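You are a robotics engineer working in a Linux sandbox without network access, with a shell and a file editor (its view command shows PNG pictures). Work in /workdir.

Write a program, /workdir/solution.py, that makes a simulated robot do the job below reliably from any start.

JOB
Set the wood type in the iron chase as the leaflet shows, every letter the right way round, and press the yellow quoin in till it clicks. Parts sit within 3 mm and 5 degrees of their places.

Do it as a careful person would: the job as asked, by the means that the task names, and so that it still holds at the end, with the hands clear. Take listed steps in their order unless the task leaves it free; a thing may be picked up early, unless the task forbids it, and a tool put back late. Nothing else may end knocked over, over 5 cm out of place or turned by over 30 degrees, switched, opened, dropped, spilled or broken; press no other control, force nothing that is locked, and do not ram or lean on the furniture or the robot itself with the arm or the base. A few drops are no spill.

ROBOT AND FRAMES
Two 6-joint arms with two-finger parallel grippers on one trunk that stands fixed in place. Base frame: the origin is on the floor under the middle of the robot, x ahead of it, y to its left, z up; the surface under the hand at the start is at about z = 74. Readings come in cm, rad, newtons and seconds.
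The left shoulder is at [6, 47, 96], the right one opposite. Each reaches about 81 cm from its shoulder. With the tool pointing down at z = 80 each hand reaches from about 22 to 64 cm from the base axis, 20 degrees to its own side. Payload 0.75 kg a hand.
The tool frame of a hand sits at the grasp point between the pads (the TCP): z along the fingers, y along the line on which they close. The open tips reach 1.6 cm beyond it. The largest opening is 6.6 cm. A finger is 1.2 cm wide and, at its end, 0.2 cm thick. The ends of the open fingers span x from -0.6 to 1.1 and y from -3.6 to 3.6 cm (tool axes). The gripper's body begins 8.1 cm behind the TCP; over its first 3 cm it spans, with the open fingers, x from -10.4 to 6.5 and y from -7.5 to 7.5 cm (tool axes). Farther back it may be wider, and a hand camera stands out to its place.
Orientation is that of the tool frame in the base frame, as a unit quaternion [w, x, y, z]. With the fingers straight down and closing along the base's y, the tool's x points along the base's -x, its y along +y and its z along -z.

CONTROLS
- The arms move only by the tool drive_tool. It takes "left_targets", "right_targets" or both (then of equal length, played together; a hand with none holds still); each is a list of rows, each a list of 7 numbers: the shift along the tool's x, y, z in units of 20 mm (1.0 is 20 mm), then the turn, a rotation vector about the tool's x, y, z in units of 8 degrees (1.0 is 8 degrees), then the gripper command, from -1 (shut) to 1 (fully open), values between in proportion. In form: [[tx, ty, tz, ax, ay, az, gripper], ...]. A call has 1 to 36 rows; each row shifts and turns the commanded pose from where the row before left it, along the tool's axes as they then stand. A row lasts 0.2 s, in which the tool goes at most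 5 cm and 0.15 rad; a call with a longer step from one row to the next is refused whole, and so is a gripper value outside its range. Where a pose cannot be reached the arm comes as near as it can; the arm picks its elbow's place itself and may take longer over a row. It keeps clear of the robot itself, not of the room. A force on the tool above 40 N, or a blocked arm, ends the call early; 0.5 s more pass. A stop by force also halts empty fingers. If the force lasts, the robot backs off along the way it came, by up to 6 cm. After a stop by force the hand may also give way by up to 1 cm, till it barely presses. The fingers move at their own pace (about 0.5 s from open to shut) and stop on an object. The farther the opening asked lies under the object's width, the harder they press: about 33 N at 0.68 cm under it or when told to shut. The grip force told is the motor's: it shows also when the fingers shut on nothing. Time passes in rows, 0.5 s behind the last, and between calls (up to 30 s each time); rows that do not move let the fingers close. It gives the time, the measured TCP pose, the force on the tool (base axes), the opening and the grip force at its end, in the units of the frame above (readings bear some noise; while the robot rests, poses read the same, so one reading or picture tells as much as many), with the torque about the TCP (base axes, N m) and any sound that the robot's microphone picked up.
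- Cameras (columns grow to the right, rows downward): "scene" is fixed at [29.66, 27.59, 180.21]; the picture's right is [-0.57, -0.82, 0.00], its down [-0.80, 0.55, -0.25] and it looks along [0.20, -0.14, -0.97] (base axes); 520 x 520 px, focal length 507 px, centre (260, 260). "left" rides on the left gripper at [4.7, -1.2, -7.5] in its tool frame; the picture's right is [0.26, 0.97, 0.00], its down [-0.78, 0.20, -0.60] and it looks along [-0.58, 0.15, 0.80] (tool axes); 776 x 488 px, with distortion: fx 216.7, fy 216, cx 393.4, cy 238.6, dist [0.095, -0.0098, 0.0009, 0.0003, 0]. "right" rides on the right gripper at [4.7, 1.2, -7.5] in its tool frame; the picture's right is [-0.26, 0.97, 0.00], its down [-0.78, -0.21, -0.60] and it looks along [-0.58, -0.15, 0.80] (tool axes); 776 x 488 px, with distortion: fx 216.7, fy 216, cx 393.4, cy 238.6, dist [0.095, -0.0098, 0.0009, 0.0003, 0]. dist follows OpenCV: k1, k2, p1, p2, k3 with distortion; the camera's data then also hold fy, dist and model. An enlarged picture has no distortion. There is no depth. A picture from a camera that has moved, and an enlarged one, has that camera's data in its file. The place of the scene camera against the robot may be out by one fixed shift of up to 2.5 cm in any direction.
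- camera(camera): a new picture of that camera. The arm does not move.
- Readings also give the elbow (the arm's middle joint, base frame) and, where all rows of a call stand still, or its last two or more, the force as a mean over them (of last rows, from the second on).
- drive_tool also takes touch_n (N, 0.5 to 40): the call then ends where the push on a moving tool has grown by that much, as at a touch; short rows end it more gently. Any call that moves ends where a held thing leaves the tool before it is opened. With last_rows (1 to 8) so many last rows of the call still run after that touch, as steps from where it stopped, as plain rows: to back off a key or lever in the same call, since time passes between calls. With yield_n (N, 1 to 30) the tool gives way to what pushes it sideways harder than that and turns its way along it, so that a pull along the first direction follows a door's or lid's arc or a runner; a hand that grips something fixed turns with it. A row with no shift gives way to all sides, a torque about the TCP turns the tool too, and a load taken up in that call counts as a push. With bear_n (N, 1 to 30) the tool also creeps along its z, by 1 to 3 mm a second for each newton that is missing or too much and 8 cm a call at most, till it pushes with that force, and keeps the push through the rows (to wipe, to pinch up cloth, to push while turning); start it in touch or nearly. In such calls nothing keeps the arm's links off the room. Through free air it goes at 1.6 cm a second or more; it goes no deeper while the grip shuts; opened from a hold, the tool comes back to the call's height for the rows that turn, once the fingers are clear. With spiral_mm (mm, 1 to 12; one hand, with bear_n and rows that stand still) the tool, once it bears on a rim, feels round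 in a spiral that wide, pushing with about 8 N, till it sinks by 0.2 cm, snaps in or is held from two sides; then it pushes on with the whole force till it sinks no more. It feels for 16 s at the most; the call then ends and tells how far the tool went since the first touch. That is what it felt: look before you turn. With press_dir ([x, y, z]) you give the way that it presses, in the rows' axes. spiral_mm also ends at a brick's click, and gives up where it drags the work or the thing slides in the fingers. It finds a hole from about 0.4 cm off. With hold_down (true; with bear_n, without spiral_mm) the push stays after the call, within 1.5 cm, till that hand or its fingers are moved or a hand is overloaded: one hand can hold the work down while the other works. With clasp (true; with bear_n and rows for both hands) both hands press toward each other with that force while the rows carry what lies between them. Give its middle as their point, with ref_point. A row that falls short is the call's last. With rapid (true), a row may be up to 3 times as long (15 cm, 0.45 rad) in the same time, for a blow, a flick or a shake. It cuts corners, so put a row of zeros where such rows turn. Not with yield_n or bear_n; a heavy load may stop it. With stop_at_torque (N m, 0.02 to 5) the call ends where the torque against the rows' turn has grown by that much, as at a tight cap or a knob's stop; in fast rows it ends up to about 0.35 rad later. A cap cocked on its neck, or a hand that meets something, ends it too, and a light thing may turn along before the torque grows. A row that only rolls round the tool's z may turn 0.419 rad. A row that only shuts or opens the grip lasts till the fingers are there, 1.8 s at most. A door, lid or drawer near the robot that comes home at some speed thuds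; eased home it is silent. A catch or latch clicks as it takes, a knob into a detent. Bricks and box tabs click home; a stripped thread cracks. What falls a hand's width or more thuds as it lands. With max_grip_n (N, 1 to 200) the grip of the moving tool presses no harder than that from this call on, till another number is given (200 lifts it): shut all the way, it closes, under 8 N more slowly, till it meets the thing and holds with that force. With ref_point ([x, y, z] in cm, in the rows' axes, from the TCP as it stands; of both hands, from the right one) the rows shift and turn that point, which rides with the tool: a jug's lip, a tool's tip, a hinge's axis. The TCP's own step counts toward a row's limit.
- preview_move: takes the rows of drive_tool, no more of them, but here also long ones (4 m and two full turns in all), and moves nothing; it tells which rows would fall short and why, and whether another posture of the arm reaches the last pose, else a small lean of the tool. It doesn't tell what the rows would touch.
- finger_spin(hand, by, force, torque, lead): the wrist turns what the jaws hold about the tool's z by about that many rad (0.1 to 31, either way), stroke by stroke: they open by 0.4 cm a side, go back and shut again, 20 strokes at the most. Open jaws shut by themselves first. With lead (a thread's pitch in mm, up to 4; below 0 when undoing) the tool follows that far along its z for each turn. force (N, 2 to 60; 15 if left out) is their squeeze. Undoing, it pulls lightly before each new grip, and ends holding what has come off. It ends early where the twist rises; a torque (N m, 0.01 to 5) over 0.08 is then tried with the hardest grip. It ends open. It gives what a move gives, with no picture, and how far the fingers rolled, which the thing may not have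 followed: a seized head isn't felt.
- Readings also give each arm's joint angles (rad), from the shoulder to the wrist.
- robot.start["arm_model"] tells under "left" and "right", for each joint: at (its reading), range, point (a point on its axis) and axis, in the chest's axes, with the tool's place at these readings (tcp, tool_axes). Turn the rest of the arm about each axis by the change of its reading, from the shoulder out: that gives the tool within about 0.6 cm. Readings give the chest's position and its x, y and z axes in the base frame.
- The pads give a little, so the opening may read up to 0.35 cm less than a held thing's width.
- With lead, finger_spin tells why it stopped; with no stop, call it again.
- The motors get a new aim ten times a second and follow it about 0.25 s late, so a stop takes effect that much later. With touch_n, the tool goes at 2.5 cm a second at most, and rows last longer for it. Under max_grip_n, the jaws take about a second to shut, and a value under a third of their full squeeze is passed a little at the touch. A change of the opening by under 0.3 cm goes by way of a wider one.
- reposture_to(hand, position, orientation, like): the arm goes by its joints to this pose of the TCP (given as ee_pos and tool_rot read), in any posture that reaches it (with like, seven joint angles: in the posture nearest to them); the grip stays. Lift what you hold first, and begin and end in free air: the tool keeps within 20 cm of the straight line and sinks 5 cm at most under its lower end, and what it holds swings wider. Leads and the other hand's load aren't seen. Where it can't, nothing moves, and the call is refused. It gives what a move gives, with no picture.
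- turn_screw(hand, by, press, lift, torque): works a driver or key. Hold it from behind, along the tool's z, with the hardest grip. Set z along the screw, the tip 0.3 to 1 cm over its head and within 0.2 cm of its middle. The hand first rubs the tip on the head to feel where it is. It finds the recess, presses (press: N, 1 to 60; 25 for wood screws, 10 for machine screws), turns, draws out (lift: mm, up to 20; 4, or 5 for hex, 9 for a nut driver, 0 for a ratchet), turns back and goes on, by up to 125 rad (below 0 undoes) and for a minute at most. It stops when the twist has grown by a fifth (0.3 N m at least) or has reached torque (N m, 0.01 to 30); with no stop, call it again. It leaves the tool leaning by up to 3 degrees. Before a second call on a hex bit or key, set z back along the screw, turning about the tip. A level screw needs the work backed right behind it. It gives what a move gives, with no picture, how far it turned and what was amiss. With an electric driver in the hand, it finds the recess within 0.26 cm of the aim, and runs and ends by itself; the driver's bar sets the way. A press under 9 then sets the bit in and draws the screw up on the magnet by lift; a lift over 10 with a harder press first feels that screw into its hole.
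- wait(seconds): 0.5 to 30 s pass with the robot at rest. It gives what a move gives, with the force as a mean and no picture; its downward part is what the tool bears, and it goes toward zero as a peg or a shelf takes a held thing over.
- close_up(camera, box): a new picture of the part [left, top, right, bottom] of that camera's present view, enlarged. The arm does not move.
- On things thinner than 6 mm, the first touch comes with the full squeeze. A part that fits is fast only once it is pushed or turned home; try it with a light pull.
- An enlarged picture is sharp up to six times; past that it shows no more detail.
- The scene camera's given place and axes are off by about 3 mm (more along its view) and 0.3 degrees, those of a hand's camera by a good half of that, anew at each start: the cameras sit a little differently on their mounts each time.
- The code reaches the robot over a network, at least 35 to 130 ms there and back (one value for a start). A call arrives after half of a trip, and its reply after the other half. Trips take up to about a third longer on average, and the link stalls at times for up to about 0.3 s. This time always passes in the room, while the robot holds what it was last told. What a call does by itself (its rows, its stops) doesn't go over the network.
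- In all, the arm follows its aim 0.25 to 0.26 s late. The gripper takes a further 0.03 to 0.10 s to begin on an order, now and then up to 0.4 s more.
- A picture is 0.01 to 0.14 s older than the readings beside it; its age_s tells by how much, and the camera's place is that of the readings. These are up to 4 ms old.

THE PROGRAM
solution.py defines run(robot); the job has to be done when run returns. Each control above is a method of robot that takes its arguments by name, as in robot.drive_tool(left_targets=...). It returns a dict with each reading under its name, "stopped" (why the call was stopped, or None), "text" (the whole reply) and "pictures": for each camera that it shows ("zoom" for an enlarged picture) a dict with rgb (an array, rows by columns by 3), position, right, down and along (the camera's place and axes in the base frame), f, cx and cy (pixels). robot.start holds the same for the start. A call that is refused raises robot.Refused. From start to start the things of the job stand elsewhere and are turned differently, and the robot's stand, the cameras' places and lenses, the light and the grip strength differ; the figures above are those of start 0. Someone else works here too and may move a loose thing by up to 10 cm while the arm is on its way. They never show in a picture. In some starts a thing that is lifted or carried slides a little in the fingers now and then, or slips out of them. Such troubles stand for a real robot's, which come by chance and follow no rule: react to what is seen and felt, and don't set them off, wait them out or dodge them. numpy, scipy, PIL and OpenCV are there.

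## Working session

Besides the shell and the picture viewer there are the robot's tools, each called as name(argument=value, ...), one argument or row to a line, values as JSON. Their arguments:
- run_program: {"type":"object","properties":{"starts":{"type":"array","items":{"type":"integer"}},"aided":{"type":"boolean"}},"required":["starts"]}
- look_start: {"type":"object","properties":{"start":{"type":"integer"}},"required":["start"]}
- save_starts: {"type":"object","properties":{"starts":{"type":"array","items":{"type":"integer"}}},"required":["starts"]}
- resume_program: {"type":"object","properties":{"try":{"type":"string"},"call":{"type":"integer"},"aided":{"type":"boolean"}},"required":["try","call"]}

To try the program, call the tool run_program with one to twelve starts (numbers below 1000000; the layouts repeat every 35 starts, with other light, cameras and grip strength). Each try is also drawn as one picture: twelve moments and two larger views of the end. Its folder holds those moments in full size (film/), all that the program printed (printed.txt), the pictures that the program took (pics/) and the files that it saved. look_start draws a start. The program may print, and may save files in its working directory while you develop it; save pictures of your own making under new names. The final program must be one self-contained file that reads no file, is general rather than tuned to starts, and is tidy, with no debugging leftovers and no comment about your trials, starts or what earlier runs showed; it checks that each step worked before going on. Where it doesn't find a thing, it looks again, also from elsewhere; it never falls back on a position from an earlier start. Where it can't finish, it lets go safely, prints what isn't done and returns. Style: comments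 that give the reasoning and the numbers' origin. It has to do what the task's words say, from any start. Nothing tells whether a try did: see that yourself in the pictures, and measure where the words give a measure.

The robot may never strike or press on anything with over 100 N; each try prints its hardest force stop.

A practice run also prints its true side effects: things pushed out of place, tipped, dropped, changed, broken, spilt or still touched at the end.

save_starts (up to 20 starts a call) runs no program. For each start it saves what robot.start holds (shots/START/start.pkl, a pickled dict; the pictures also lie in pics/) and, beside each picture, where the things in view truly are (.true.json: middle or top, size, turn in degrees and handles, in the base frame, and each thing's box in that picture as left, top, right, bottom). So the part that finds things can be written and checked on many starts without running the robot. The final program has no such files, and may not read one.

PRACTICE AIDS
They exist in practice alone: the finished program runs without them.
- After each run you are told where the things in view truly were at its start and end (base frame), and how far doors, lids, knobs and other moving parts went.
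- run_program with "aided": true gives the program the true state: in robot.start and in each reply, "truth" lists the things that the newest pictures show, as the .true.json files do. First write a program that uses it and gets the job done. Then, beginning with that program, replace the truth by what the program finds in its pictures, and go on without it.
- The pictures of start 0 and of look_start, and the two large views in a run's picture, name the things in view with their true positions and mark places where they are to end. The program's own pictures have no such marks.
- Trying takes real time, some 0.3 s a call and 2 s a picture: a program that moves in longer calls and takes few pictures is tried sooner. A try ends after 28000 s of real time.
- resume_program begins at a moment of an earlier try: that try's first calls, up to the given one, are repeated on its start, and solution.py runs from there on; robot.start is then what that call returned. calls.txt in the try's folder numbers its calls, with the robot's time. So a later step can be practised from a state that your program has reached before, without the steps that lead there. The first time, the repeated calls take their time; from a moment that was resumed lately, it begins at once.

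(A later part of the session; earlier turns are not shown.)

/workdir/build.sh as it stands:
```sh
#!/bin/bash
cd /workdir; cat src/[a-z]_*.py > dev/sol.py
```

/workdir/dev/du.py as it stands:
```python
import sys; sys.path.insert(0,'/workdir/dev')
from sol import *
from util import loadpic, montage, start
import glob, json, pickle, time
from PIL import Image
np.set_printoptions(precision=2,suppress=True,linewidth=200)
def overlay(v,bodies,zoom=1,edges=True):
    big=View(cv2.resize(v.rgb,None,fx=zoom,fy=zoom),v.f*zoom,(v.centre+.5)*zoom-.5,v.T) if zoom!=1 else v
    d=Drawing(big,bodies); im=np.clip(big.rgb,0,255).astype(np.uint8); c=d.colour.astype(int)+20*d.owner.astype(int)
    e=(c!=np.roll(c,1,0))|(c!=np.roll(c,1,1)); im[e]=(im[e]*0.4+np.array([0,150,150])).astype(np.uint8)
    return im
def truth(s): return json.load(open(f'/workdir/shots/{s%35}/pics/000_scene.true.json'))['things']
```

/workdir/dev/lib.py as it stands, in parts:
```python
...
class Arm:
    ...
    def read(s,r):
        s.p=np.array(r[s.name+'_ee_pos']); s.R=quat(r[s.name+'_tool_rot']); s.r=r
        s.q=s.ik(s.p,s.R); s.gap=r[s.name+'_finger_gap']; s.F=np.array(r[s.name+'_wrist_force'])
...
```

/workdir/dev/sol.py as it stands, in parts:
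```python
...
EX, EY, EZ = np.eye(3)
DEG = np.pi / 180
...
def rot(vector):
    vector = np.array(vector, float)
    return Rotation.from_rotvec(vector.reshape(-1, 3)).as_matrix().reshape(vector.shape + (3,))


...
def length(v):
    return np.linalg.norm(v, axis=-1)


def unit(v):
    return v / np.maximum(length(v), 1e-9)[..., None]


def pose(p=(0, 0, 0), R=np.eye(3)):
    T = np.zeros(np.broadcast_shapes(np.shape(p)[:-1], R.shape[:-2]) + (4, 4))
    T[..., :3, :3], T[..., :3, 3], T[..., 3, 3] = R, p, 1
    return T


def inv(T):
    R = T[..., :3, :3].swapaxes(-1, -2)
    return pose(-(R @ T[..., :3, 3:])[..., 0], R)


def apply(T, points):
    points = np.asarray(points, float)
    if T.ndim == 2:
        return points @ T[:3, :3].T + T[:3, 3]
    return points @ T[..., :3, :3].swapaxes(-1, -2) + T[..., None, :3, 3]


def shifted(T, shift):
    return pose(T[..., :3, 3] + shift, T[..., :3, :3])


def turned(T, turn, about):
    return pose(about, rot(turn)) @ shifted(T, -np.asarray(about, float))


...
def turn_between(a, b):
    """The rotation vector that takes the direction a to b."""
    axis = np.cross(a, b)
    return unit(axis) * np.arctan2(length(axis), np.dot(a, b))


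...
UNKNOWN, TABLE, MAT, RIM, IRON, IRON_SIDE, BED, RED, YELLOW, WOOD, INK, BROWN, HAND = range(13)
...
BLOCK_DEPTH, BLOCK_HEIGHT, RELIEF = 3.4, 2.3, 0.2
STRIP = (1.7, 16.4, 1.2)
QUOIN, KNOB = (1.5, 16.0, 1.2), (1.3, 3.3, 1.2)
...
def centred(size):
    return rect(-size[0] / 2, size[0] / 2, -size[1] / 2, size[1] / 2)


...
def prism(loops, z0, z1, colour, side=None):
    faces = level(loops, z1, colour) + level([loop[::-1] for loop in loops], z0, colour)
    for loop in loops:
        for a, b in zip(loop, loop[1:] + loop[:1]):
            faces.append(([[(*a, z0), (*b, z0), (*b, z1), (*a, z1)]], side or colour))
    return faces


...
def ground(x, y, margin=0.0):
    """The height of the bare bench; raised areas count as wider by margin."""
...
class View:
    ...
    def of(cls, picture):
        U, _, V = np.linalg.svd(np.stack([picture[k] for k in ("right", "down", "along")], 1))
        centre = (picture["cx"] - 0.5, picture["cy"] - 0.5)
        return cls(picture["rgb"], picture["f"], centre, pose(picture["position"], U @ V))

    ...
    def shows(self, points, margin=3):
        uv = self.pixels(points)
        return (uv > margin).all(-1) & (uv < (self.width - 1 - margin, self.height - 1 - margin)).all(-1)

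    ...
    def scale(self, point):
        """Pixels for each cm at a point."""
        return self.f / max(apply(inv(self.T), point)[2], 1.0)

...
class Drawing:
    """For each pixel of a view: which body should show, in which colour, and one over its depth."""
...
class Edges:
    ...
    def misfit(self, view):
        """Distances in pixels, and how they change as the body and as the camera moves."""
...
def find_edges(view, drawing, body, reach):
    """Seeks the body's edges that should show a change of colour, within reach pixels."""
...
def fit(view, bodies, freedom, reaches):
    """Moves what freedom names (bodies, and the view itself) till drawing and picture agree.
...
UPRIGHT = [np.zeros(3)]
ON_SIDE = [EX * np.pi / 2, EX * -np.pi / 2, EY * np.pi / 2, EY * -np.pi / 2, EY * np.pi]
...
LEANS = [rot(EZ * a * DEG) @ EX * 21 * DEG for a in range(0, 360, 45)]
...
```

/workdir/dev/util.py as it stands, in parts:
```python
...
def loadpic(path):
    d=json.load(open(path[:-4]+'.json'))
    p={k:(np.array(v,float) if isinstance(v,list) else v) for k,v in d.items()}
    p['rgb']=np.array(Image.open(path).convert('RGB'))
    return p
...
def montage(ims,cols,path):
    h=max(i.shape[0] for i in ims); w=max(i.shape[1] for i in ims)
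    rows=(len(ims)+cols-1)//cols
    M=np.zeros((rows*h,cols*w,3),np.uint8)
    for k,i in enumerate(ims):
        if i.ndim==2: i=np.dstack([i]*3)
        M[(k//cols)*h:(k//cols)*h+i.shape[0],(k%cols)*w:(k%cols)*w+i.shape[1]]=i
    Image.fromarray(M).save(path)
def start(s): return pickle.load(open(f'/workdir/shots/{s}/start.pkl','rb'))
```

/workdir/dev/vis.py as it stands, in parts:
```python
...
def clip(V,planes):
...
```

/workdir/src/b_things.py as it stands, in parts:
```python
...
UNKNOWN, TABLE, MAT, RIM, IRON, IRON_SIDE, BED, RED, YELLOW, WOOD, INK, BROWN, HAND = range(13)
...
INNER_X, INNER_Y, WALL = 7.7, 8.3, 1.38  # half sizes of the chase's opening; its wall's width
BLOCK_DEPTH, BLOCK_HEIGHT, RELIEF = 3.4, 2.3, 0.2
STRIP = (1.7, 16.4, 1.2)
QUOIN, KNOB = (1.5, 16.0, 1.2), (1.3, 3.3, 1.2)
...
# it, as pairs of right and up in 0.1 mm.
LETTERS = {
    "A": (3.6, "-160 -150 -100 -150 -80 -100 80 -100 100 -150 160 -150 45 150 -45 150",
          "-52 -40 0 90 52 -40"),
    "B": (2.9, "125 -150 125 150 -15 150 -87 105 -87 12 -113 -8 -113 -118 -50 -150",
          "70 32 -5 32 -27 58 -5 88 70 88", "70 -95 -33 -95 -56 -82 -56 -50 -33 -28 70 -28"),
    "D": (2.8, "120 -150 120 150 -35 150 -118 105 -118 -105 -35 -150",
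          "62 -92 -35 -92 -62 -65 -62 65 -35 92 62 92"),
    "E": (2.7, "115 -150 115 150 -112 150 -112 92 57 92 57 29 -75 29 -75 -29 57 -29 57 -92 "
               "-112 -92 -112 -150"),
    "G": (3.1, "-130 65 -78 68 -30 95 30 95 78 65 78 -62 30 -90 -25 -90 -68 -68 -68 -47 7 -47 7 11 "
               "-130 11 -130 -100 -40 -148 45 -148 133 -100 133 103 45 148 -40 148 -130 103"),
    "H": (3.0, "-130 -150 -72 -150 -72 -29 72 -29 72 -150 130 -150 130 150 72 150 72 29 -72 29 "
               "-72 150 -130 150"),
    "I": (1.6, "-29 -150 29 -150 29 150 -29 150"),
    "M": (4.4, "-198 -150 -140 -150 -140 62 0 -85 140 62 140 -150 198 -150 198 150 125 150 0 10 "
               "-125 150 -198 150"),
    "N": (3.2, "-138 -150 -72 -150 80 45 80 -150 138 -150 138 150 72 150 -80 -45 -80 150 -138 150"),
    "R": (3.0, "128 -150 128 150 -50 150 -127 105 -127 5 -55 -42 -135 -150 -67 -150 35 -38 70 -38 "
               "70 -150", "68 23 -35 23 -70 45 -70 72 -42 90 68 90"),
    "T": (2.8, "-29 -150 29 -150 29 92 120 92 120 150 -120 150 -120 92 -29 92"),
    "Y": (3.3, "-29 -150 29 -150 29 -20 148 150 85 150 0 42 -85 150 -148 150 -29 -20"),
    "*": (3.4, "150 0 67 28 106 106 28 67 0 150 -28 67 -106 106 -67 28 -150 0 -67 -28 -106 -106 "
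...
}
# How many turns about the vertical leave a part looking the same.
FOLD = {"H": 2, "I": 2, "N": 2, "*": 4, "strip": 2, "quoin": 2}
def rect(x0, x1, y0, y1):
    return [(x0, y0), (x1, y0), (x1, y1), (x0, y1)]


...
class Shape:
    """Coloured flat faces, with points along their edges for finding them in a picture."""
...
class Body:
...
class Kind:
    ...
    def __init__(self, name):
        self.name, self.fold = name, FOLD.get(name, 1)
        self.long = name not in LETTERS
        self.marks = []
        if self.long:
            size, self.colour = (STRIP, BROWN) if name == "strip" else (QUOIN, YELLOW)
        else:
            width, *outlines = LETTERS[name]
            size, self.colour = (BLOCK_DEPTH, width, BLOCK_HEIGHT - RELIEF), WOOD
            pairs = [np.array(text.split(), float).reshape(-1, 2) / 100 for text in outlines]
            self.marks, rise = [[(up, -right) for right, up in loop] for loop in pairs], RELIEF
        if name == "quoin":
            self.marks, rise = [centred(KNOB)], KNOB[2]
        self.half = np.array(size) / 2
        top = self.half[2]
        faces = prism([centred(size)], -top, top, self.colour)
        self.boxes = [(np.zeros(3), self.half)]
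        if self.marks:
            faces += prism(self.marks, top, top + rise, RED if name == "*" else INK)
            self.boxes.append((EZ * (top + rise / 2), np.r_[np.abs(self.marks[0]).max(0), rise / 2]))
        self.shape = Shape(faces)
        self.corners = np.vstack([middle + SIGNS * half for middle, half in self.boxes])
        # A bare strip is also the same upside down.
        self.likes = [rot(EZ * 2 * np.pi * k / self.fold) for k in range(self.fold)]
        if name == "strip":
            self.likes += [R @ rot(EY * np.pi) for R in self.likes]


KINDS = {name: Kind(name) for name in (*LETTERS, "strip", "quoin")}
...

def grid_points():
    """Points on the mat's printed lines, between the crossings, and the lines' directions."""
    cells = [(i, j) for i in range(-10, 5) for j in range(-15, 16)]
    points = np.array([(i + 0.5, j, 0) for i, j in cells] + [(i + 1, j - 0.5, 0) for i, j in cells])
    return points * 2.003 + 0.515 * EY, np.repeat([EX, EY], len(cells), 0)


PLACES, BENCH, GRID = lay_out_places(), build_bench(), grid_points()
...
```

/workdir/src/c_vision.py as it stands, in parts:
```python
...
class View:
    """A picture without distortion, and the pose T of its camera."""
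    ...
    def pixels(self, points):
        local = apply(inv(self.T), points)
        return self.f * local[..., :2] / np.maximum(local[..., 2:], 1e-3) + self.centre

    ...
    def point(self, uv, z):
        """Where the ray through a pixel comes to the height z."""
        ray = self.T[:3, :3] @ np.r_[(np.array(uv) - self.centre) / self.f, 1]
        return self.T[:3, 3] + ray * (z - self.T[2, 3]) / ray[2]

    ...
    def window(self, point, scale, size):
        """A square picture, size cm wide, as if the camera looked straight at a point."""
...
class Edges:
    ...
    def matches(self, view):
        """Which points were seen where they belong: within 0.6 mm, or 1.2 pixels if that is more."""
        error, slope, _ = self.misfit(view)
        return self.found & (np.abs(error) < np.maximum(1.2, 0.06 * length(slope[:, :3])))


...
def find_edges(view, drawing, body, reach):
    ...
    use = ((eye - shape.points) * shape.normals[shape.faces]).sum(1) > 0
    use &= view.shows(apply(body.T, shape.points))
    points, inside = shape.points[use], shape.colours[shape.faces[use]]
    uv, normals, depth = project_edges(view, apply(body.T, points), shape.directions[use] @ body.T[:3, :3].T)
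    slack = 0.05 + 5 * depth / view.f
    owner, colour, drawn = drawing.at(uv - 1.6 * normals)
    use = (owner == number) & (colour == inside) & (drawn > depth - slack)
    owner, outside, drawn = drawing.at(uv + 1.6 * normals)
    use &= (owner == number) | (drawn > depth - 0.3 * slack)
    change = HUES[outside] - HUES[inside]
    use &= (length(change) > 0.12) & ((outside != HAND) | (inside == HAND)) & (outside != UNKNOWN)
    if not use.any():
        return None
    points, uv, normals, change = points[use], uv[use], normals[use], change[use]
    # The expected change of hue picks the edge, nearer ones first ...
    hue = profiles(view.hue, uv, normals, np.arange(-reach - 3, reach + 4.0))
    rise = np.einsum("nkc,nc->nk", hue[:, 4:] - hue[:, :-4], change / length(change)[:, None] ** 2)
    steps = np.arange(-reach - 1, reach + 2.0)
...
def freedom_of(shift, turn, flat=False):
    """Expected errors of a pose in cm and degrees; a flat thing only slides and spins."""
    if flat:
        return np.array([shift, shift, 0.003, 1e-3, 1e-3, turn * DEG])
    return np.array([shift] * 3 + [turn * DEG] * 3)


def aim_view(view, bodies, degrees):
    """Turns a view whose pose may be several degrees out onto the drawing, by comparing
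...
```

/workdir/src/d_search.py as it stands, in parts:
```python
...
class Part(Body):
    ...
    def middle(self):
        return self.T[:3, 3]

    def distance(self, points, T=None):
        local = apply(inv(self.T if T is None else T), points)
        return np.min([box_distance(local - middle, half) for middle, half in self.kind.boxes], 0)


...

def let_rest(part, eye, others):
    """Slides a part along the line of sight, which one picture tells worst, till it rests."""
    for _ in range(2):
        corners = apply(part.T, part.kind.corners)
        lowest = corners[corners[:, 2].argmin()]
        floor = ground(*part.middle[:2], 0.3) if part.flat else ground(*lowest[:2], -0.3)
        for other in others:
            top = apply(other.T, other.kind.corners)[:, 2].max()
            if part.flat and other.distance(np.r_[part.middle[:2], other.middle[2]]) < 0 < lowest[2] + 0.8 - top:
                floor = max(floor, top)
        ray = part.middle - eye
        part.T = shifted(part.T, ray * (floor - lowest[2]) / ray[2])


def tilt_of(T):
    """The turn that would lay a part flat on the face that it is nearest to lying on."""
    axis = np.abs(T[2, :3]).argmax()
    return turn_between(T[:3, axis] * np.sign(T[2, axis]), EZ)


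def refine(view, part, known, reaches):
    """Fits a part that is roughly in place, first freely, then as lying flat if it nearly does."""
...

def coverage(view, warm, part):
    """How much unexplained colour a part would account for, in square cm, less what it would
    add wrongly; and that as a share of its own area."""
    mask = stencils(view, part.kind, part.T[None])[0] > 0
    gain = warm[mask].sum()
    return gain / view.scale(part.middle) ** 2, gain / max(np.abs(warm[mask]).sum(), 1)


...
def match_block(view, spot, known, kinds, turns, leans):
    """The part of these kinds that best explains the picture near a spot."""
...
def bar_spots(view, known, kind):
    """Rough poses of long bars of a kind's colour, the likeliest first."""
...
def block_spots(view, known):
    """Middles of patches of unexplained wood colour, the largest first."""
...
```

View /workdir/pics/a.png

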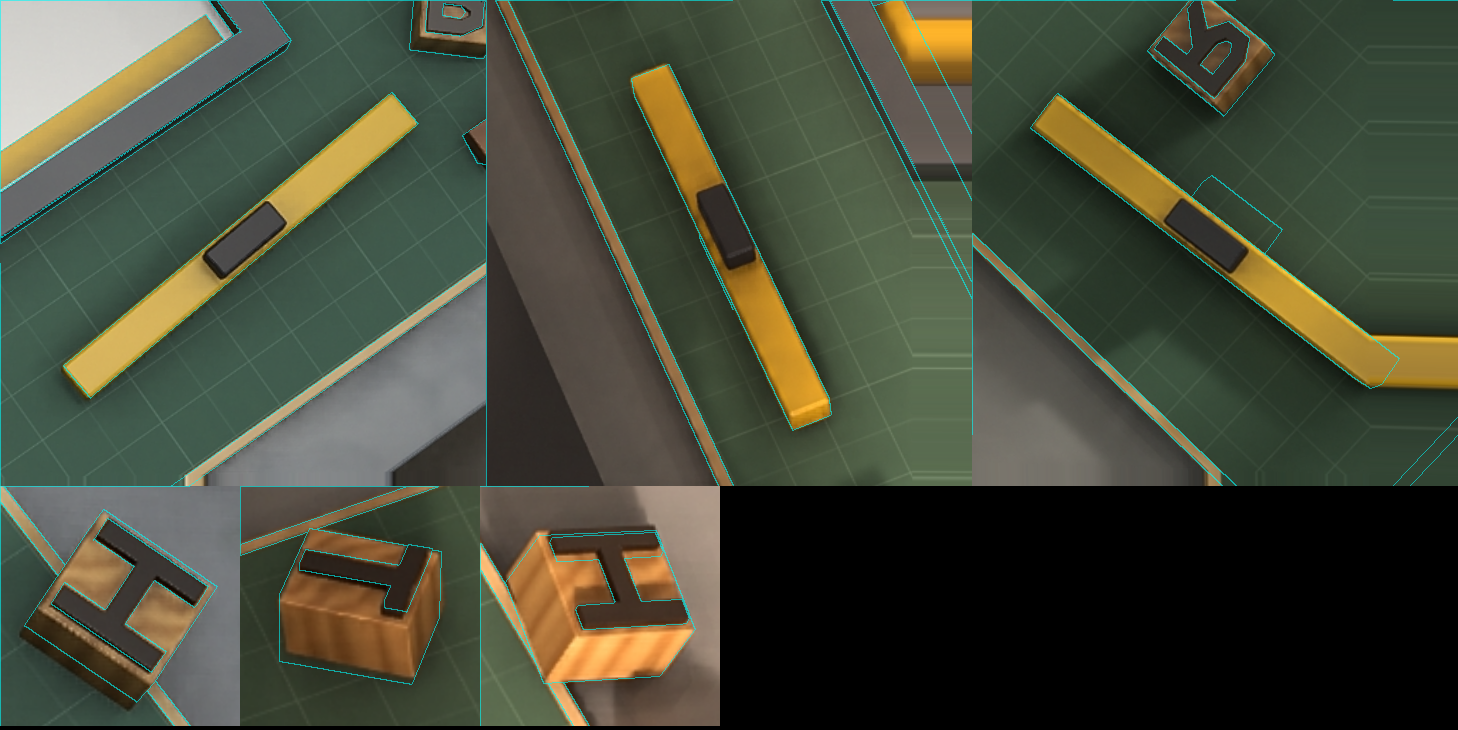

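```bash
cd /workdir; python - <<'E'
import re
s=open('src/b_things.py').read()
s=s.replace('''"H": (3.0, "-130 -150 -72 -150 -72 -29 72 -29 72 -150 130 -150 130 150 72 150 72 29 -72 29 "
               "-72 150 -130 150")''','''"H": (3.2, "-140 -150 -82 -150 -82 -29 82 -29 82 -150 140 -150 140 150 82 150 82 29 -82 29 "
               "-82 150 -140 150")''')
s=s.replace('''"T": (2.8, "-29 -150 29 -150 29 92 120 92 120 150 -120 150 -120 92 -29 92")''','''"T": (2.6, "-29 -150 29 -150 29 92 112 92 112 150 -112 150 -112 92 -29 92")''')
s=s.replace('''def grid_points():''','''# A finger in the tool's frame, with the inner side of its tip at y = 0. Each cross-section
# holds z, x from, x to, inner y and outer y.
FINGER = ((1.6, -0.58, 0.58, 0.0, 0.18), (-3.2, -2.25, 1.65, 0.33, 2.1), (-4.6, -2.75, 2.6, 0.42, 2.45),
          (-5.4, -2.8, 2.85, 0.48, 2.5), (-8.1, -2.1, 2.1, 0.5, 2.55))
TIP_Z = FINGER[0][0]


def finger_rings(side):
    return np.array([[(x, side * y, z) for x, y in rect(*extent)[::side]] for z, *extent in FINGER])


def build_finger(side):
    rings = finger_rings(side)
    faces = [[rings[0]]]
    for u, v in zip(rings, rings[1:]):
        for i in range(4):
            faces += [[[u[i], u[i - 1], v[i - 1]]], [[u[i], v[i - 1], v[i]]]]
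    return Shape([(loops, HAND) for loops in faces], spacing=0.1)


FINGER_SHAPES = {side: build_finger(side) for side in (1, -1)}


def fingers(tool, gap):
    return [Body(shape, tool @ pose(EY * side * gap / 2)) for side, shape in FINGER_SHAPES.items()]


def grid_points():''')
open('src/b_things.py','w').write(s)
E
./build.sh
cat > dev/t3.py <<'E'
from du import *
p,Ts=pickle.load(open('dev/static3.pkl','rb')); S=(0,4,5,15,20,24,26,29)
offs,_=pickle.load(open('dev/glyph_raw.pkl','rb'))
def quat(q): return Rotation.from_quat([q[1],q[2],q[3],q[0]]).as_matrix()
def mount(s,h):
    st=start(s); return inv(pose(st[h+'_ee_pos'],quat(st[h+'_tool_rot'])))@View.of(st['pictures'][h]).T
def name(e): return 'strip' if 'strip' in e['name'] else '*' if 'star' in e['name'] else e['name'].split()[1].upper()
out={}
for s,(Tc,Tb) in zip(S,Ts):
    T=inv(Tb)@Tc; files=sorted(glob.glob(f'runs/008_start{s}/pics/*zoom.png'))
    plain=View.of(loadpic(sorted(glob.glob(f'runs/008_start{s}/pics/*scene.png'))[1])); plain.T=T
    tiles=[View.of(q) for q in map(loadpic,files) if q['position'][2]>140]; files=files[len(tiles):]
    for v in tiles: v.T=T
    def tile(p): return min(tiles,key=lambda v:np.abs(v.pixels(p)-260).max())
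    known=[BENCH]
    for e in truth(s):
        k=KINDS[name(e)]; x=np.array(e['centre'])+offs[s]-Tb[:3,3]
        if k.long:
            b=Part(k,pose(x,rot(EZ*(e['yaw']+90)*DEG))); b.match=refine(tile(x).window(x,18,24),b,known,(10,6,3))
        elif e['tilt']>60: b=match_block(tile(x),x,known,[k],ON_SIDE,UPRIGHT)
        else: b=match_block(tile(x),x,known,[k],UPRIGHT,LEANS if e['tilt']>5 else UPRIGHT)
        if b is None: print('none',k.name); continue
        if e['tilt']==0: b.flat=True; b.T=turned(b.T,tilt_of(b.T),b.middle); let_rest(b,T[:3,3],[])
        known.append(b)
    for G in bar_spots(plain,known,KINDS['quoin'])[:1]:
        b=Part(KINDS['quoin'],G); refine(tile(G[:3,3]).window(G[:3,3],18,24),b,known,(10,6,3)); b.flat=True; b.T=turned(b.T,tilt_of(b.T),b.middle); let_rest(b,T[:3,3],[]); known.append(b)
    for k in 'HT':
        c=[match_block(tile(x),x,known,[KINDS[k]],UPRIGHT,UPRIGHT+LEANS) for x in block_spots(plain,known)[:4]]; b=max([b for b in c if b],key=lambda b:b.score); known.append(b)
    for b in known[1:]:
        v=tile(b.middle).window(b.middle,18,24 if b.kind.long else 9); fit(v,known,{b:freedom_of(.3,5,b.flat)*(1,1,.3,1,1,1)},(5,3))
    hv=[]; sh={}
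    for i,f in enumerate(files):
        v=View.of(loadpic(f)); h='left' if i<19 else 'right'; M=mount(s,h); T0=v.T; v.T=inv(pose(Tb[:3,3]-offs[s]))@v.T
        class Hand(Body):
            def __init__(s,b,v): s.shape=b.shape; s.v=v; s.L=inv(v.T)@b.T
            T=property(lambda s:s.v.T@s.L)
        def hands(): return fingers(v.T@inv(M),6.6)
        aim_view(v,known+hands(),8)
        for reach in (20,10,5,3):
            fr={v:freedom_of(2,6)}; fr.update({b:freedom_of(.08,1.5,b.flat) for b in known[1:]}); keep=[b.T for b in known]
            m,c=fit(v,known+hands(),fr,(reach,))
            for b,X in zip(known,keep): b.T=X
        q=sum(a*n for a,n in m.values())/sum(n for a,n in m.values())
        hv.append((h,f,T0,v.T,M,q,np.sqrt(np.diag(c[v]))))
    print(s,' '.join('%d'%(x[5]*100) for x in hv))
    out[s]=(T,Tb[:3,3]-offs[s],[(b.kind.name,b.T,b.flat) for b in known[1:]],hv)
pickle.dump(out,open('dev/hv2.pkl','wb'))
E
time OMP_NUM_THREADS=1 python dev/t3.py
```

```text
none I
0 87 84 84 85 86 85 87 82 83 80 79 67 65 78 76 80 81 73 76 85 84 87 84
none R
4 83 82 84 82 81 82 86 90 84 76 75 74
none B
5 89 78 77 78 77 77 77 54 73 74 72 72 73 73 74 79 89 84 75 87 83 82 83 83 83 80 85 80 77 77 77 76 78 81 74 58 77 87
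15 83 85 85 88 87 86 85 86 86 74 78 77 77 75 82 73 79 69 69 77 87 87 86 87 86 83 84 86 78 78 76 78 77 77 55 78 77 76
20 74 88 88 87 88 89 89 45 79 82 82 82 82 82 34 78 81 70 71 90 88 87 85 86 86 88 84 81 79 81 80
24 79 74 72 73 72 72 78 68 77 83 86 85 87 85 73 80 74 72 73 84 81 82 82 84 82 82 45 82 70 70 72 71 70 70 62 73 72 74
26 91 92 92 90 92 91 79 81 82 85 85 85 85 83 87 74 70 75 76 80 37 38 32 32 33 85 74 70 79 79 75
29 87 86 83 83 83 84 25 84 81 83 82 83 82 83 74 85 76 78 72 84 74 74 74 74 73 77 79 77 85 84 83 83 83 67 74 48 84 70
real	2m15.699s
user	2m10.874s
sys	0m0.868s
```

```bash
cd /workdir; cat > dev/t4.py <<'E'
from du import *
import sol
out=pickle.load(open('dev/hv2.pkl','rb'))
def build(name,x,sp=0.1013):
    if name=='strip': f=prism([centred(x[:2])],-x[2]/2,x[2]/2,BROWN)
    elif name=='quoin': f=prism([centred(x[:2])],-x[2]/2,x[2]/2,YELLOW)+prism([centred(x[3:5])],x[2]/2,x[2]/2+x[5],INK)
    else:
        loops=[];i=4
        for l in KINDS[name].marks: loops.append([tuple(p) for p in x[i:i+2*len(l)].reshape(-1,2)]); i+=2*len(l)
        f=prism([centred(x[:2])],-x[2]/2,x[2]/2,WOOD)+prism(loops,x[2]/2,x[2]/2+x[3],RED if name=='*' else INK)
    return Shape(f,sp)
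X={k:np.array(STRIP) if k=='strip' else np.r_[QUOIN,KNOB] if k=='quoin' else np.r_[K.half*2,RELIEF,np.concatenate(K.marks).ravel()] for k,K in KINDS.items()}
obs={k:[] for k in KINDS}
for s,(T,o,L,hv) in out.items():
    P=[Part(KINDS[k],Y) for k,Y,f in L]; seen=[]
    for h,f,T0,Tv,M,q,sd in hv:
        if q<.7 or any(length(Tv[:3,3]-y)<2 for y in seen): continue
        seen.append(Tv[:3,3]); v=View.of(loadpic(f)); v.T=Tv
        for b,(k,Y,flat) in zip(P,L):
            if flat and v.shows(b.middle,30) and v.scale(b.middle)>11:
                w=v.window(b.middle,min(v.scale(b.middle)*1.15,30),22 if b.kind.long else 7); w.rgb=w.rgb.astype(np.uint8); del w.hue
                # hide what lies outside the real picture
                obs[k].append((w,Y,[x for x in P if x is not b]+fingers(Tv@inv(M),6.6),(v.f,v.centre,Tv)))
    tiles=[View.of(q) for q in map(loadpic,sorted(glob.glob(f'runs/008_start{s}/pics/*zoom.png'))) if q['position'][2]>140]
    for v in tiles: v.T=T
    for b,(k,Y,flat) in zip(P,L):
        if flat:
            v=min(tiles,key=lambda v:np.abs(v.pixels(b.middle)-260).max()); w=v.window(b.middle,22,22 if b.kind.long else 7); w.rgb=w.rgb.astype(np.uint8); del w.hue
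            obs[k].append((w,Y,[x for x in P if x is not b],(v.f,v.centre,T)))
for k in KINDS:
    x=X[k].astype(float); x0=x.copy()
    for it in range(3):
        sh=build(k,x); D=np.stack([(build(k,x+1e-7*e).points-sh.points)/1e-7 for e in np.eye(len(x))],-1); idx={p.tobytes():i for i,p in enumerate(sh.points)}
        H=np.eye(len(x))/0.03**2; g=np.zeros(len(x)); qs=[]
        for w,Y,others,(f,c,Tv) in obs[k]:
            v=View(w.rgb,w.f,w.centre,w.T); b=Body(sh,Y); B=[BENCH]+others+[b]; fr=freedom_of(.3,4,True); fr[2]=.05; fr[3:5]=.5*DEG
            m,_=fit(v,B,{b:fr},(4,))
            if b not in m or m[b][0]<.45: continue
            qs.append(m[b][0]); e=find_edges(v,Drawing(v,B),b,4 if it==0 else 3)
            if e is None: continue
            r,Jb,_=e.misfit(v); L_=apply(inv(Tv)@b.T,e.points); uv=f*L_[:,:2]/L_[:,2:]; ins=(np.abs(uv)<np.minimum(c,[380,240] if f<600 else [260,260])-4).all(1)
            wt=ins*e.found*np.clip(1-(r/(4 if it==0 else 2.5))**2,0,None)**2
            J=np.c_[Jb,np.einsum('ni,nij->nj',Jb[:,:3]@b.T[:3,:3],D[[idx[p.tobytes()] for p in e.points]])]
            A=J.T@(J*wt[:,None]); y=-J.T@(wt*r); A[:6,:6]+=np.diag(4/fr**2); K=A[6:,:6]@np.linalg.inv(A[:6,:6]); H+=A[6:,6:]-K@A[:6,6:]; g+=y[6:]-K@y[:6]
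        x=x+np.linalg.solve(H,g)
    X[k]=x
    print(k,len(qs),'%.2f'%np.mean(qs),x[:6] if KINDS[k].long else (x[:4],' '.join('%d %d'%(round(-b*100),round(a*100)) for a,b in x[4:].reshape(-1,2))))
pickle.dump(X,open('dev/shapes.pkl','wb'))
E
time OMP_NUM_THREADS=1 python dev/t4.py
```

```text
A 20 0.74 (array([3.35, 3.54, 2.14, 0.18]), '-156 -147 -100 -151 -76 -97 78 -97 98 -147 163 -150 45 148 -41 149 -54 -41 -2 103 56 -45')
B 36 0.78 (array([3.37, 2.86, 2.04, 0.24]), '123 -147 123 149 -18 151 -93 112 -95 16 -122 -5 -119 -109 -46 -148 62 41 -2 41 -38 64 -11 95 67 95 64 -90 -28 -91 -64 -74 -64 -44 -37 -18 66 -17')
D 29 0.76 (array([3.35, 2.75, 2.11, 0.18]), '117 -148 118 150 -41 153 -118 112 -120 -107 -41 -151 59 -91 -33 -88 -64 -67 -58 71 -33 90 58 91')
E 22 0.80 (array([3.34, 2.62, 2.29, 0.03]), '114 -153 115 148 -113 149 -111 90 54 90 58 27 -75 28 -76 -31 56 -32 56 -96 -113 -96 -111 -153')
G 9 0.74 (array([3.32, 3.  , 2.14, 0.16]), '-132 63 -79 65 -32 91 30 90 72 66 72 -63 31 -90 -24 -92 -69 -70 -69 -49 4 -48 4 6 -130 8 -134 -108 -43 -148 49 -152 135 -100 137 98 38 143 -47 152 -134 110')
H 12 0.77 (array([3.32, 3.21, 2.14, 0.2 ]), '-130 -148 -89 -145 -87 -32 83 -24 88 -153 142 -149 142 141 82 152 85 25 -86 28 -89 148 -134 151')
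I 15 0.82 (array([3.35, 1.56, 2.01, 0.2 ]), '-28 -144 31 -143 32 155 -26 153')
M 27 0.72 (array([3.36, 4.36, 2.19, 0.06]), '-198 -149 -139 -150 -137 79 2 -84 145 79 141 -147 203 -153 201 151 128 153 4 6 -119 153 -199 153')
N 15 0.76 (array([3.34, 3.18, 2.28, 0.01]), '-141 -153 -79 -149 75 50 80 -153 138 -153 137 147 73 152 -83 -58 -90 147 -144 150')
R 71 0.75 (array([3.35, 2.94, 2.17, 0.14]), '126 -152 124 148 -48 149 -127 109 -126 4 -47 -36 -138 -148 -71 -152 29 -38 70 -38 71 -149 73 23 -35 25 -69 41 -67 74 -37 90 72 91')
T 2 0.73 (array([3.4, 2.6, 2.1, 0.2]), '-29 -150 29 -150 29 92 112 92 112 150 -112 150 -112 92 -29 92')
Y 20 0.85 (array([3.35, 3.27, 2.03, 0.26]), '-25 -149 30 -149 32 -20 144 142 87 148 1 35 -82 146 -146 144 -30 -18')
* 67 0.90 (array([3.36, 3.37, 2.01, 0.28]), '148 2 68 27 104 106 29 68 -1 150 -27 67 -105 106 -67 27 -148 2 -66 -29 -106 -102 -30 -67 -1 -148 28 -66 104 -103 67 -26')
strip 56 0.85 [ 1.67 16.42  1.14]
quoin 60 0.75 [ 1.55 16.11  1.06  1.12  3.29  1.07]
real	1m10.603s
user	1m10.015s
sys	0m0.487s
```

```bash
cd /workdir; sed -i 's/^BLOCK_DEPTH, BLOCK_HEIGHT, RELIEF = 3.4, 2.3, 0.2/BLOCK_DEPTH, BLOCK_HEIGHT, RELIEF = 3.4, 2.3, 0.3/; s/^QUOIN, KNOB = .*/QUOIN, KNOB = (1.6, 16.1, 1.1), (1.15, 3.3, 1.1)/' src/b_things.py; ./build.sh; cat > dev/t5.py <<'E'
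from du import *
out=pickle.load(open('dev/hv2.pkl','rb')); best={}
for s,(T,o,L,hv) in out.items():
    for h,f,T0,Tv,M,q,sd in hv:
        if q<.7: continue
        for k,Y,flat in L:
            l=apply(inv(Tv),Y[:3,3])
            if l[2]>0 and abs(l[0]/l[2])<.9 and -.85<l[1]/l[2]<.2: best.setdefault(k,[]).append((length(l),f,Tv,Y,flat))
ims=[]
for k in ['E','M','N','H','T','R','*','quoin']:
    d,f,Tv,Y,flat=min(best[k],key=lambda x:x[0]); v=View.of(loadpic(f)); v.T=Tv; b=Part(KINDS[k],Y)
    if flat: let_rest(b,b.middle+EZ*100,[])
    m,_=fit(v,[BENCH,b],{b:freedom_of(.3,3)},(6,4,3)); w=v.window(b.middle,60,6.3); im=overlay(w,[b])
    e=find_edges(v,Drawing(v,[BENCH,b]),b,3); ok=e.matches(v)
    rays=np.c_[(e.seen-v.centre)/v.f,np.ones(len(ok))]; uv=w.pixels(apply(v.T,rays))
    for p,o in zip(uv,ok): cv2.circle(im,tuple(np.round(p).astype(int)),1,(255,255,0) if o else (255,0,0),-1)
    ims.append(im); print(k,round(d,1),m[b])
montage(ims,4,'pics/a.png')
E
python dev/t5.py
```

```text
E 17.4 (np.float64(0.9202898550724637), 138)
M 16.1 (np.float64(0.8994974874371859), 199)
N 16.3 (np.float64(0.9403973509933775), 151)
H 18.5 (np.float64(0.5901639344262295), 122)
T 17.8 (np.float64(0.9849624060150376), 133)
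R 15.2 (np.float64(0.9051094890510949), 137)
* 15.0 (np.float64(0.972972972972973), 148)
quoin 16.9 (np.float64(0.6602564102564102), 156)
```

View /workdir/pics/a.png

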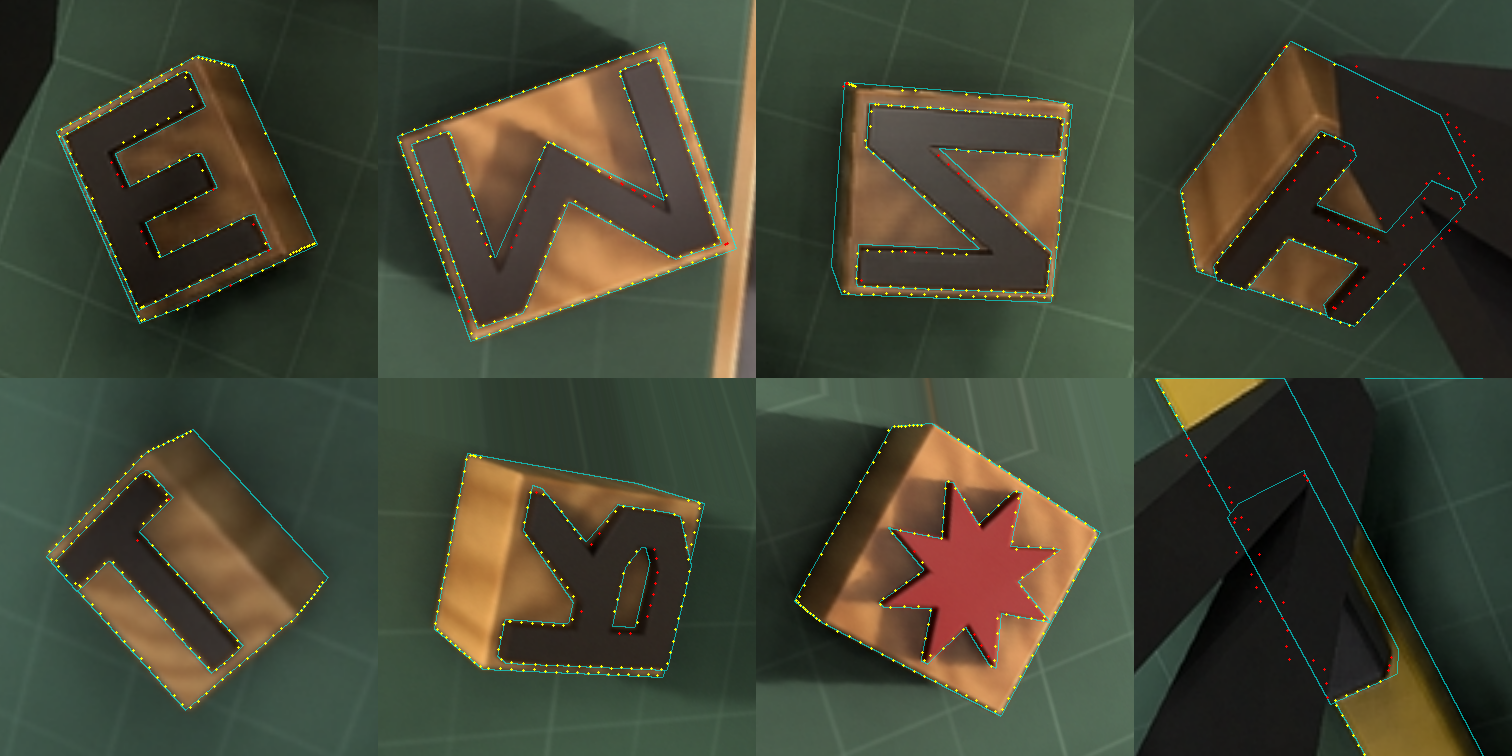

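```bash
cd /workdir; python - <<'E'
s=open('src/c_vision.py').read()
s=s.replace("""    use &= (owner == number) | (drawn > depth - 0.3 * slack)
""","""    use &= (owner == number) | (drawn > depth - slack * np.where(np.isin(outside, (MAT, TABLE)), 1, 0.3))
""")
open('src/c_vision.py','w').write(s)
s=open('dev/t4.py').read()
s=s.replace("H=np.eye(len(x))/0.03**2; g=np.zeros(len(x)); qs=[]","H=np.eye(len(x))/0.03**2; g=np.zeros(len(x)); qs=[]\n        if not KINDS[k].long: H[3,3]=1e8")
s=s.replace("b=Body(sh,Y); B=","b=Body(sh,pose(np.r_[Y[:2,3],ground(*Y[:2,3],.3)+x[2]/2],Y[:3,:3])); B=").replace("fit(v,B,{b:fr},(4,))","fit(v,B,{b:fr},(5,3))").replace("m[b][0]<.45","m[b][0]<.6")
open('dev/t4.py','w').write(s)
E
./build.sh; OMP_NUM_THREADS=1 python dev/t3.py;  OMP_NUM_THREADS=1 python dev/t4.py
```

```text
none I
0 90 85 85 84 86 85 89 84 84 81 81 72 64 82 83 82 82 77 79 90 84 87 84
none R
4 89 88 89 88 88 87 88 95 86 81 79 78
none B
5 89 82 81 82 81 82 81 57 75 78 78 78 78 77 76 82 90 85 79 89 87 85 85 86 85 80 89 78 82 82 81 81 81 84 75 58 78 88
15 83 83 82 83 84 83 86 86 85 76 82 80 80 79 83 76 81 70 73 79 87 87 87 87 86 82 84 87 79 79 76 78 77 79 58 77 79 80
20 91 91 91 90 91 92 87 86 84 83 84 85 84 84 16 82 83 74 75 91 88 89 85 86 87 90 87 85 86 85 84
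24 82 76 74 76 74 75 78 70 77 84 86 86 87 85 75 80 83 74 76 86 82 81 82 83 82 85 47 85 74 74 75 73 74 72 63 79 76 76
26 88 88 88 86 87 86 81 83 86 85 85 84 84 83 90 78 77 78 80 83 39 40 30 36 39 85 75 75 82 81 79
29 89 87 86 86 87 86 22 86 85 83 83 87 83 83 76 88 80 82 77 86 81 82 82 82 81 84 83 81 87 87 86 86 86 76 82 83 87 76
A 19 0.80 (array([3.37, 3.57, 2.03, 0.3 ]), '-157 -144 -100 -148 -79 -95 79 -95 97 -146 158 -149 43 147 -44 149 -57 -41 -3 104 54 -41')
B 35 0.83 (array([3.38, 2.87, 2.01, 0.3 ]), '123 -146 121 148 -17 149 -92 110 -93 15 -121 -6 -117 -110 -46 -148 65 39 -5 39 -36 63 -10 93 67 92 67 -91 -29 -92 -64 -76 -64 -46 -38 -19 66 -16')
D 28 0.82 (array([3.37, 2.76, 2.01, 0.3 ]), '117 -147 117 147 -41 150 -116 110 -118 -106 -37 -150 60 -92 -35 -91 -59 -69 -62 69 -30 93 61 94')
E 23 0.78 (array([3.35, 2.67, 2.02, 0.3 ]), '115 -150 113 148 -111 148 -109 92 53 92 58 27 -74 29 -75 -28 54 -30 59 -95 -110 -95 -112 -151')
G 8 0.78 (array([3.33, 3.05, 2.02, 0.3 ]), '-130 64 -78 68 -32 93 31 95 76 67 75 -62 30 -91 -25 -92 -71 -71 -69 -48 3 -46 3 8 -130 13 -130 -103 -42 -149 44 -146 132 -98 131 99 42 144 -44 149 -133 109')
H 18 0.75 (array([3.35, 3.19, 2.02, 0.3 ]), '-132 -147 -87 -145 -84 -29 81 -28 87 -149 138 -149 139 147 81 153 84 29 -84 32 -86 149 -139 152')
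I 22 0.85 (array([3.35, 1.57, 1.99, 0.3 ]), '-27 -142 26 -143 27 150 -28 151')
M 25 0.76 (array([3.37, 4.35, 2.02, 0.3 ]), '-195 -149 -142 -150 -139 77 1 -82 143 79 143 -148 200 -151 199 148 125 149 2 5 -120 149 -195 149')
N 11 0.82 (array([3.36, 3.18, 2.03, 0.3 ]), '-141 -150 -78 -149 76 55 77 -151 136 -149 138 149 72 151 -82 -55 -84 151 -141 148')
R 68 0.80 (array([3.36, 2.97, 2.02, 0.3 ]), '127 -149 125 149 -48 149 -125 109 -122 5 -45 -33 -134 -145 -69 -149 31 -33 72 -33 74 -146 74 24 -35 24 -72 42 -71 74 -38 92 73 93')
T 10 0.81 (array([3.35, 2.5 , 2.02, 0.3 ]), '-27 -150 25 -150 26 91 103 94 102 146 -105 146 -107 90 -27 92')
Y 21 0.85 (array([3.37, 3.27, 2.02, 0.3 ]), '-24 -147 27 -144 30 -17 143 142 88 147 -2 29 -82 145 -143 145 -29 -17')
* 67 0.91 (array([3.37, 3.38, 2.01, 0.3 ]), '148 2 67 27 104 106 29 66 -1 150 -27 66 -106 106 -66 26 -148 2 -65 -29 -106 -102 -30 -66 -1 -147 27 -65 104 -103 66 -25')
strip 54 0.87 [ 1.68 16.43  1.13]
quoin 57 0.82 [ 1.55 16.31  1.07  1.09  3.15  1.08]
```

```bash
cd /workdir; python - <<'E'
import re
s=open('src/b_things.py').read()
a=s.index('LETTERS = {'); b=s.index('# How many turns')
s=s[:a]+'''LETTERS = {
    "A": (3.6, "-158 -149 -99 -149 -79 -96 79 -96 99 -149 158 -149 43 149 -43 149", "-56 -41 0 104 56 -41"),
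    "B": (2.9, "123 -149 123 149 -17 149 -93 110 -93 15 -120 -6 -120 -110 -46 -149",
          "66 39 -5 39 -36 63 -10 93 66 93", "66 -92 -29 -92 -64 -76 -64 -46 -38 -18 66 -18"),
    "D": (2.8, "117 -149 117 149 -39 149 -117 108 -117 -108 -39 -149",
          "61 -93 -33 -93 -61 -69 -61 69 -33 93 61 93"),
    "E": (2.7, "113 -149 113 149 -111 149 -111 93 56 93 56 28 -75 28 -75 -28 56 -28 56 -93 -111 -93 -111 -149"),
    "G": (3.1, "-131 66 -78 66 -32 93 31 93 76 66 76 -62 30 -92 -25 -92 -71 -71 -71 -47 3 -47 3 10 -131 10 "
               "-131 -103 -43 -149 43 -149 131 -100 131 100 43 149 -43 149 -131 108"),
    "H": (3.25, "-139 -149 -84 -149 -84 -29 84 -29 84 -149 139 -149 139 149 84 149 84 29 -84 29 -84 149 -139 149"),
    "I": (1.6, "-28 -149 28 -149 28 149 -28 149"),
    "M": (4.4, "-198 -149 -141 -149 -141 78 0 -82 141 78 141 -149 198 -149 198 149 122 149 0 5 -122 149 -198 149"),
    "N": (3.2, "-139 -149 -75 -149 81 55 81 -149 139 -149 139 149 75 149 -81 -55 -81 149 -139 149"),
    "R": (3.0, "127 -149 127 149 -48 149 -125 109 -123 5 -45 -33 -136 -149 -69 -149 31 -33 72 -33 72 -149",
          "72 24 -35 24 -71 42 -71 74 -38 93 72 93"),
    "T": (2.55, "-27 -149 27 -149 27 92 105 92 105 149 -105 149 -105 92 -27 92"),
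    "Y": (3.3, "-28 -149 28 -149 28 -17 146 149 84 149 0 29 -84 149 -146 149 -28 -17"),
    "*": (3.4, "149 0 66 27 105 105 27 66 0 149 -27 66 -105 105 -66 27 -149 0 -66 -27 -105 -105 -27 -66 "
               "0 -149 27 -66 105 -105 66 -27"),
}
'''+s[b:]
s=s.replace("STRIP = (1.7, 16.4, 1.2)","STRIP = (1.7, 16.4, 1.15)")
s=re.sub(r"QUOIN, KNOB = .*","QUOIN, KNOB = (1.6, 16.4, 1.1), (1.1, 3.2, 1.1)\nBEVEL = 0.02                            # rounded edges make a part look this much smaller",s)
s=s.replace("faces = prism([centred(size)], -top, top, self.colour)","faces = prism([centred(2 * (self.half - BEVEL))], -top, top, self.colour)")
open('src/b_things.py','w').write(s)

s=open('src/d_search.py').read()
a=s.index('def let_rest'); b=s.index('def coverage')
s=s[:a]+'''def support(point, others, margin):
    """The height of what a point could rest on: the bench, or a part that is hardly higher than it."""
    height = ground(*point[:2], margin)
    for other in others:
        top = apply(other.T, other.kind.corners)[:, 2].max()
        if top < point[2] + 0.6 and other.distance(np.r_[point[:2], other.middle[2]]) < margin:
            height = max(height, top)
    return height


def let_rest(part, eye, others):
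    """Slides a part along the line of sight, which one picture tells worst, till it rests."""
    for _ in range(2):
        corners = apply(part.T, part.kind.corners)
        lowest = corners[corners[:, 2].argmin()]
        if part.kind.long:
            # A picture from afar hardly shows a bar's slope either: it lies like a beam on the
            # two points, one on each side of its middle, that hold the middle highest.
            axis, steps = unit(part.T[:3, 1] * (1, 1, 0)), np.arange(0.1, part.kind.half[1], 0.4)
            back, front = (np.array([support(part.middle + side * s * axis, others, 0.3) for s in steps])
                           for side in (-1, 1))
            slopes = (front - back[:, None]) / (steps + steps[:, None])
            heights = front - slopes * steps
            best = np.unravel_index(heights.argmax(), heights.shape)
            part.T = turned(part.T, turn_between(part.T[:3, 1], axis + slopes[best] * EZ), part.middle)
            part.flat = part.flat and abs(slopes[best]) < 0.01
            up = np.abs(part.T[2, :3]).argmax()
            drop = part.middle[2] - part.kind.half[up] - heights[best]
        elif part.flat:
            drop = lowest[2] - support(np.r_[part.middle[:2], lowest[2]], others, 0.3)
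        else:
            drop = lowest[2] - support(lowest, others, -0.3)
        ray = part.middle - eye
        part.T = shifted(part.T, -ray * drop / ray[2])


def tilt_of(T):
    """The turn that would lay a part flat on the face that it is nearest to lying on."""
    axis = np.abs(T[2, :3]).argmax()
    return turn_between(T[:3, axis] * np.sign(T[2, axis]), EZ)


def refine(view, part, known, reaches):
    """Fits a part that is roughly in place, first freely, then as lying flat if it nearly does.
    Returns the share of its edge points that match."""
    bodies, others = known + [part], [body for body in known if isinstance(body, Part)]
    part.flat = length(tilt_of(part.T)) < DEG
    let_rest(part, view.T[:3, 3], others)
    fit(view, bodies, {part: freedom_of(0.4, 12, part.kind.long)}, reaches)
    # A block that rests on the board's edge leans by 10 degrees at least.
    part.flat = length(tilt_of(part.T)) < 7 * DEG
    if part.flat:
        part.T = turned(part.T, tilt_of(part.T), part.middle)
    let_rest(part, view.T[:3, 3], others)
    freedom = freedom_of(0.3, 4, True) if part.flat else freedom_of(0.2, 3) * (1, 1, 0.1, 1, 1, 1)
    return fit(view, bodies, {part: freedom}, reaches[-2:])[0].get(part, (0, 0))[0]


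'''+s[b:]
open('src/d_search.py','w').write(s)
E
./build.sh; OMP_NUM_THREADS=1 python dev/t1.py
```

```text
0 18 26 8s qu:90/99/21 st:63/70/13 st:95/95/22 A:86/86/8 N:80/87/7~15 Y:86/90/8 *:96/91/9 R:85/83/6 M:76/92/7 !M:34/63/3~25 E:84/81/5 R:87/89/5 *:92/88/8 R:80/81/5 H:81/86/6 T:91/87/5 G:87/74/4 D:98/84/4 B:88/81/4 !T:31/50/1
4 18 28 8s qu:91/95/21 st:94/89/26 st:98/90/24 Y:84/90/9 A:92/90/8 M:87/92/8 T:83/87/7 E:60/76/4 D:79/89/6 R:83/92/6 *:97/97/10 E:85/84/5 !I:54/29/1~7 H:87/89/7 !I:39/94/2~24 G:83/91/6 B:80/85/5 *:100/88/8~21 N:94/83/4 R:93/81/4
5 18 26 8s qu:91/90/22 st:75/79/19 st:94/88/25 M:81/94/8 Y:87/91/9 !M:34/65/3~27 H:84/76/6 *:91/97/8 A:85/92/8 R:91/81/6 T:94/94/7 R:84/92/5 E:94/88/6 N:81/89/7~24 *:90/90/8 R:87/87/6 D:82/91/5 I:94/94/5 G:77/95/4 !T:30/49/1~16
15 19 24 9s qu:89/98/18 st:94/79/18~4 st:98/92/25 Y:82/95/9~14 A:84/90/8~15 *:82/92/7 M:81/82/7 N:76/90/6 G:89/93/6~13 R:79/83/5 R:81/94/6~17 E:79/85/5 T:85/87/6 H:79/89/6 *:91/90/9 B:86/96/5 R:77/84/4 I:87/94/5 D:98/90/4 !Y:31/76/2
20 18 29 10s qu:89/96/21 st:99/93/26 st:77/74/14 M:89/91/9 A:81/85/8 Y:83/92/8 *:89/88/8 H:78/84/6 N:91/90/6 *:92/87/9~19 R:78/84/5 R:79/78/5 R:89/90/5 !D:51/89/2~19 E:78/85/4 I:70/89/5~36 T:92/86/5 B:92/73/4 D:91/74/4 !H:31/78/2~11 !M:37/66/3~21 !Y:27/69/2~21
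24 19 26 9s qu:91/99/21 st:78/89/17 st:99/83/20 M:87/90/10 A:78/93/8 Y:78/92/8 R:73/91/5 H:94/88/7 H:65/76/4~25 D:89/87/6 E:92/92/6~23 R:78/87/5 *:95/86/9 T:92/90/6 G:85/88/5 *:95/90/9 R:84/90/4 I:81/87/4 B:80/68/3
26 19 28 8s qu:88/94/19 !qu:27/13/1 st:100/97/28 st:98/90/22 !st:13/-9/-0 Y:93/99/11 N:89/96/8 A:91/96/10 B:93/96/8 T:82/98/8 M:77/92/7 H:85/94/8~19 G:82/90/7 R:94/97/7 R:76/98/7~23 *:92/96/10 *:96/88/9 I:97/95/7 R:87/95/7~23 E:95/92/6 D:85/96/6
29 17 27 9s !qu:64/38/6 st:95/94/28 st:97/86/20 !st:16/26/1~3 !st:11/12/0 Y:87/99/11 M:86/91/10 T:82/96/8 B:89/95/8 G:83/92/7 *:96/91/10 H:78/93/7 A:98/93/9 N:93/95/8 E:90/93/6 !B:51/84/3 *:96/97/11 R:91/90/7~21 R:89/91/6 !I:29/80/1~27 !I:37/72/2~29 D:77/82/4 I:94/96/5
```

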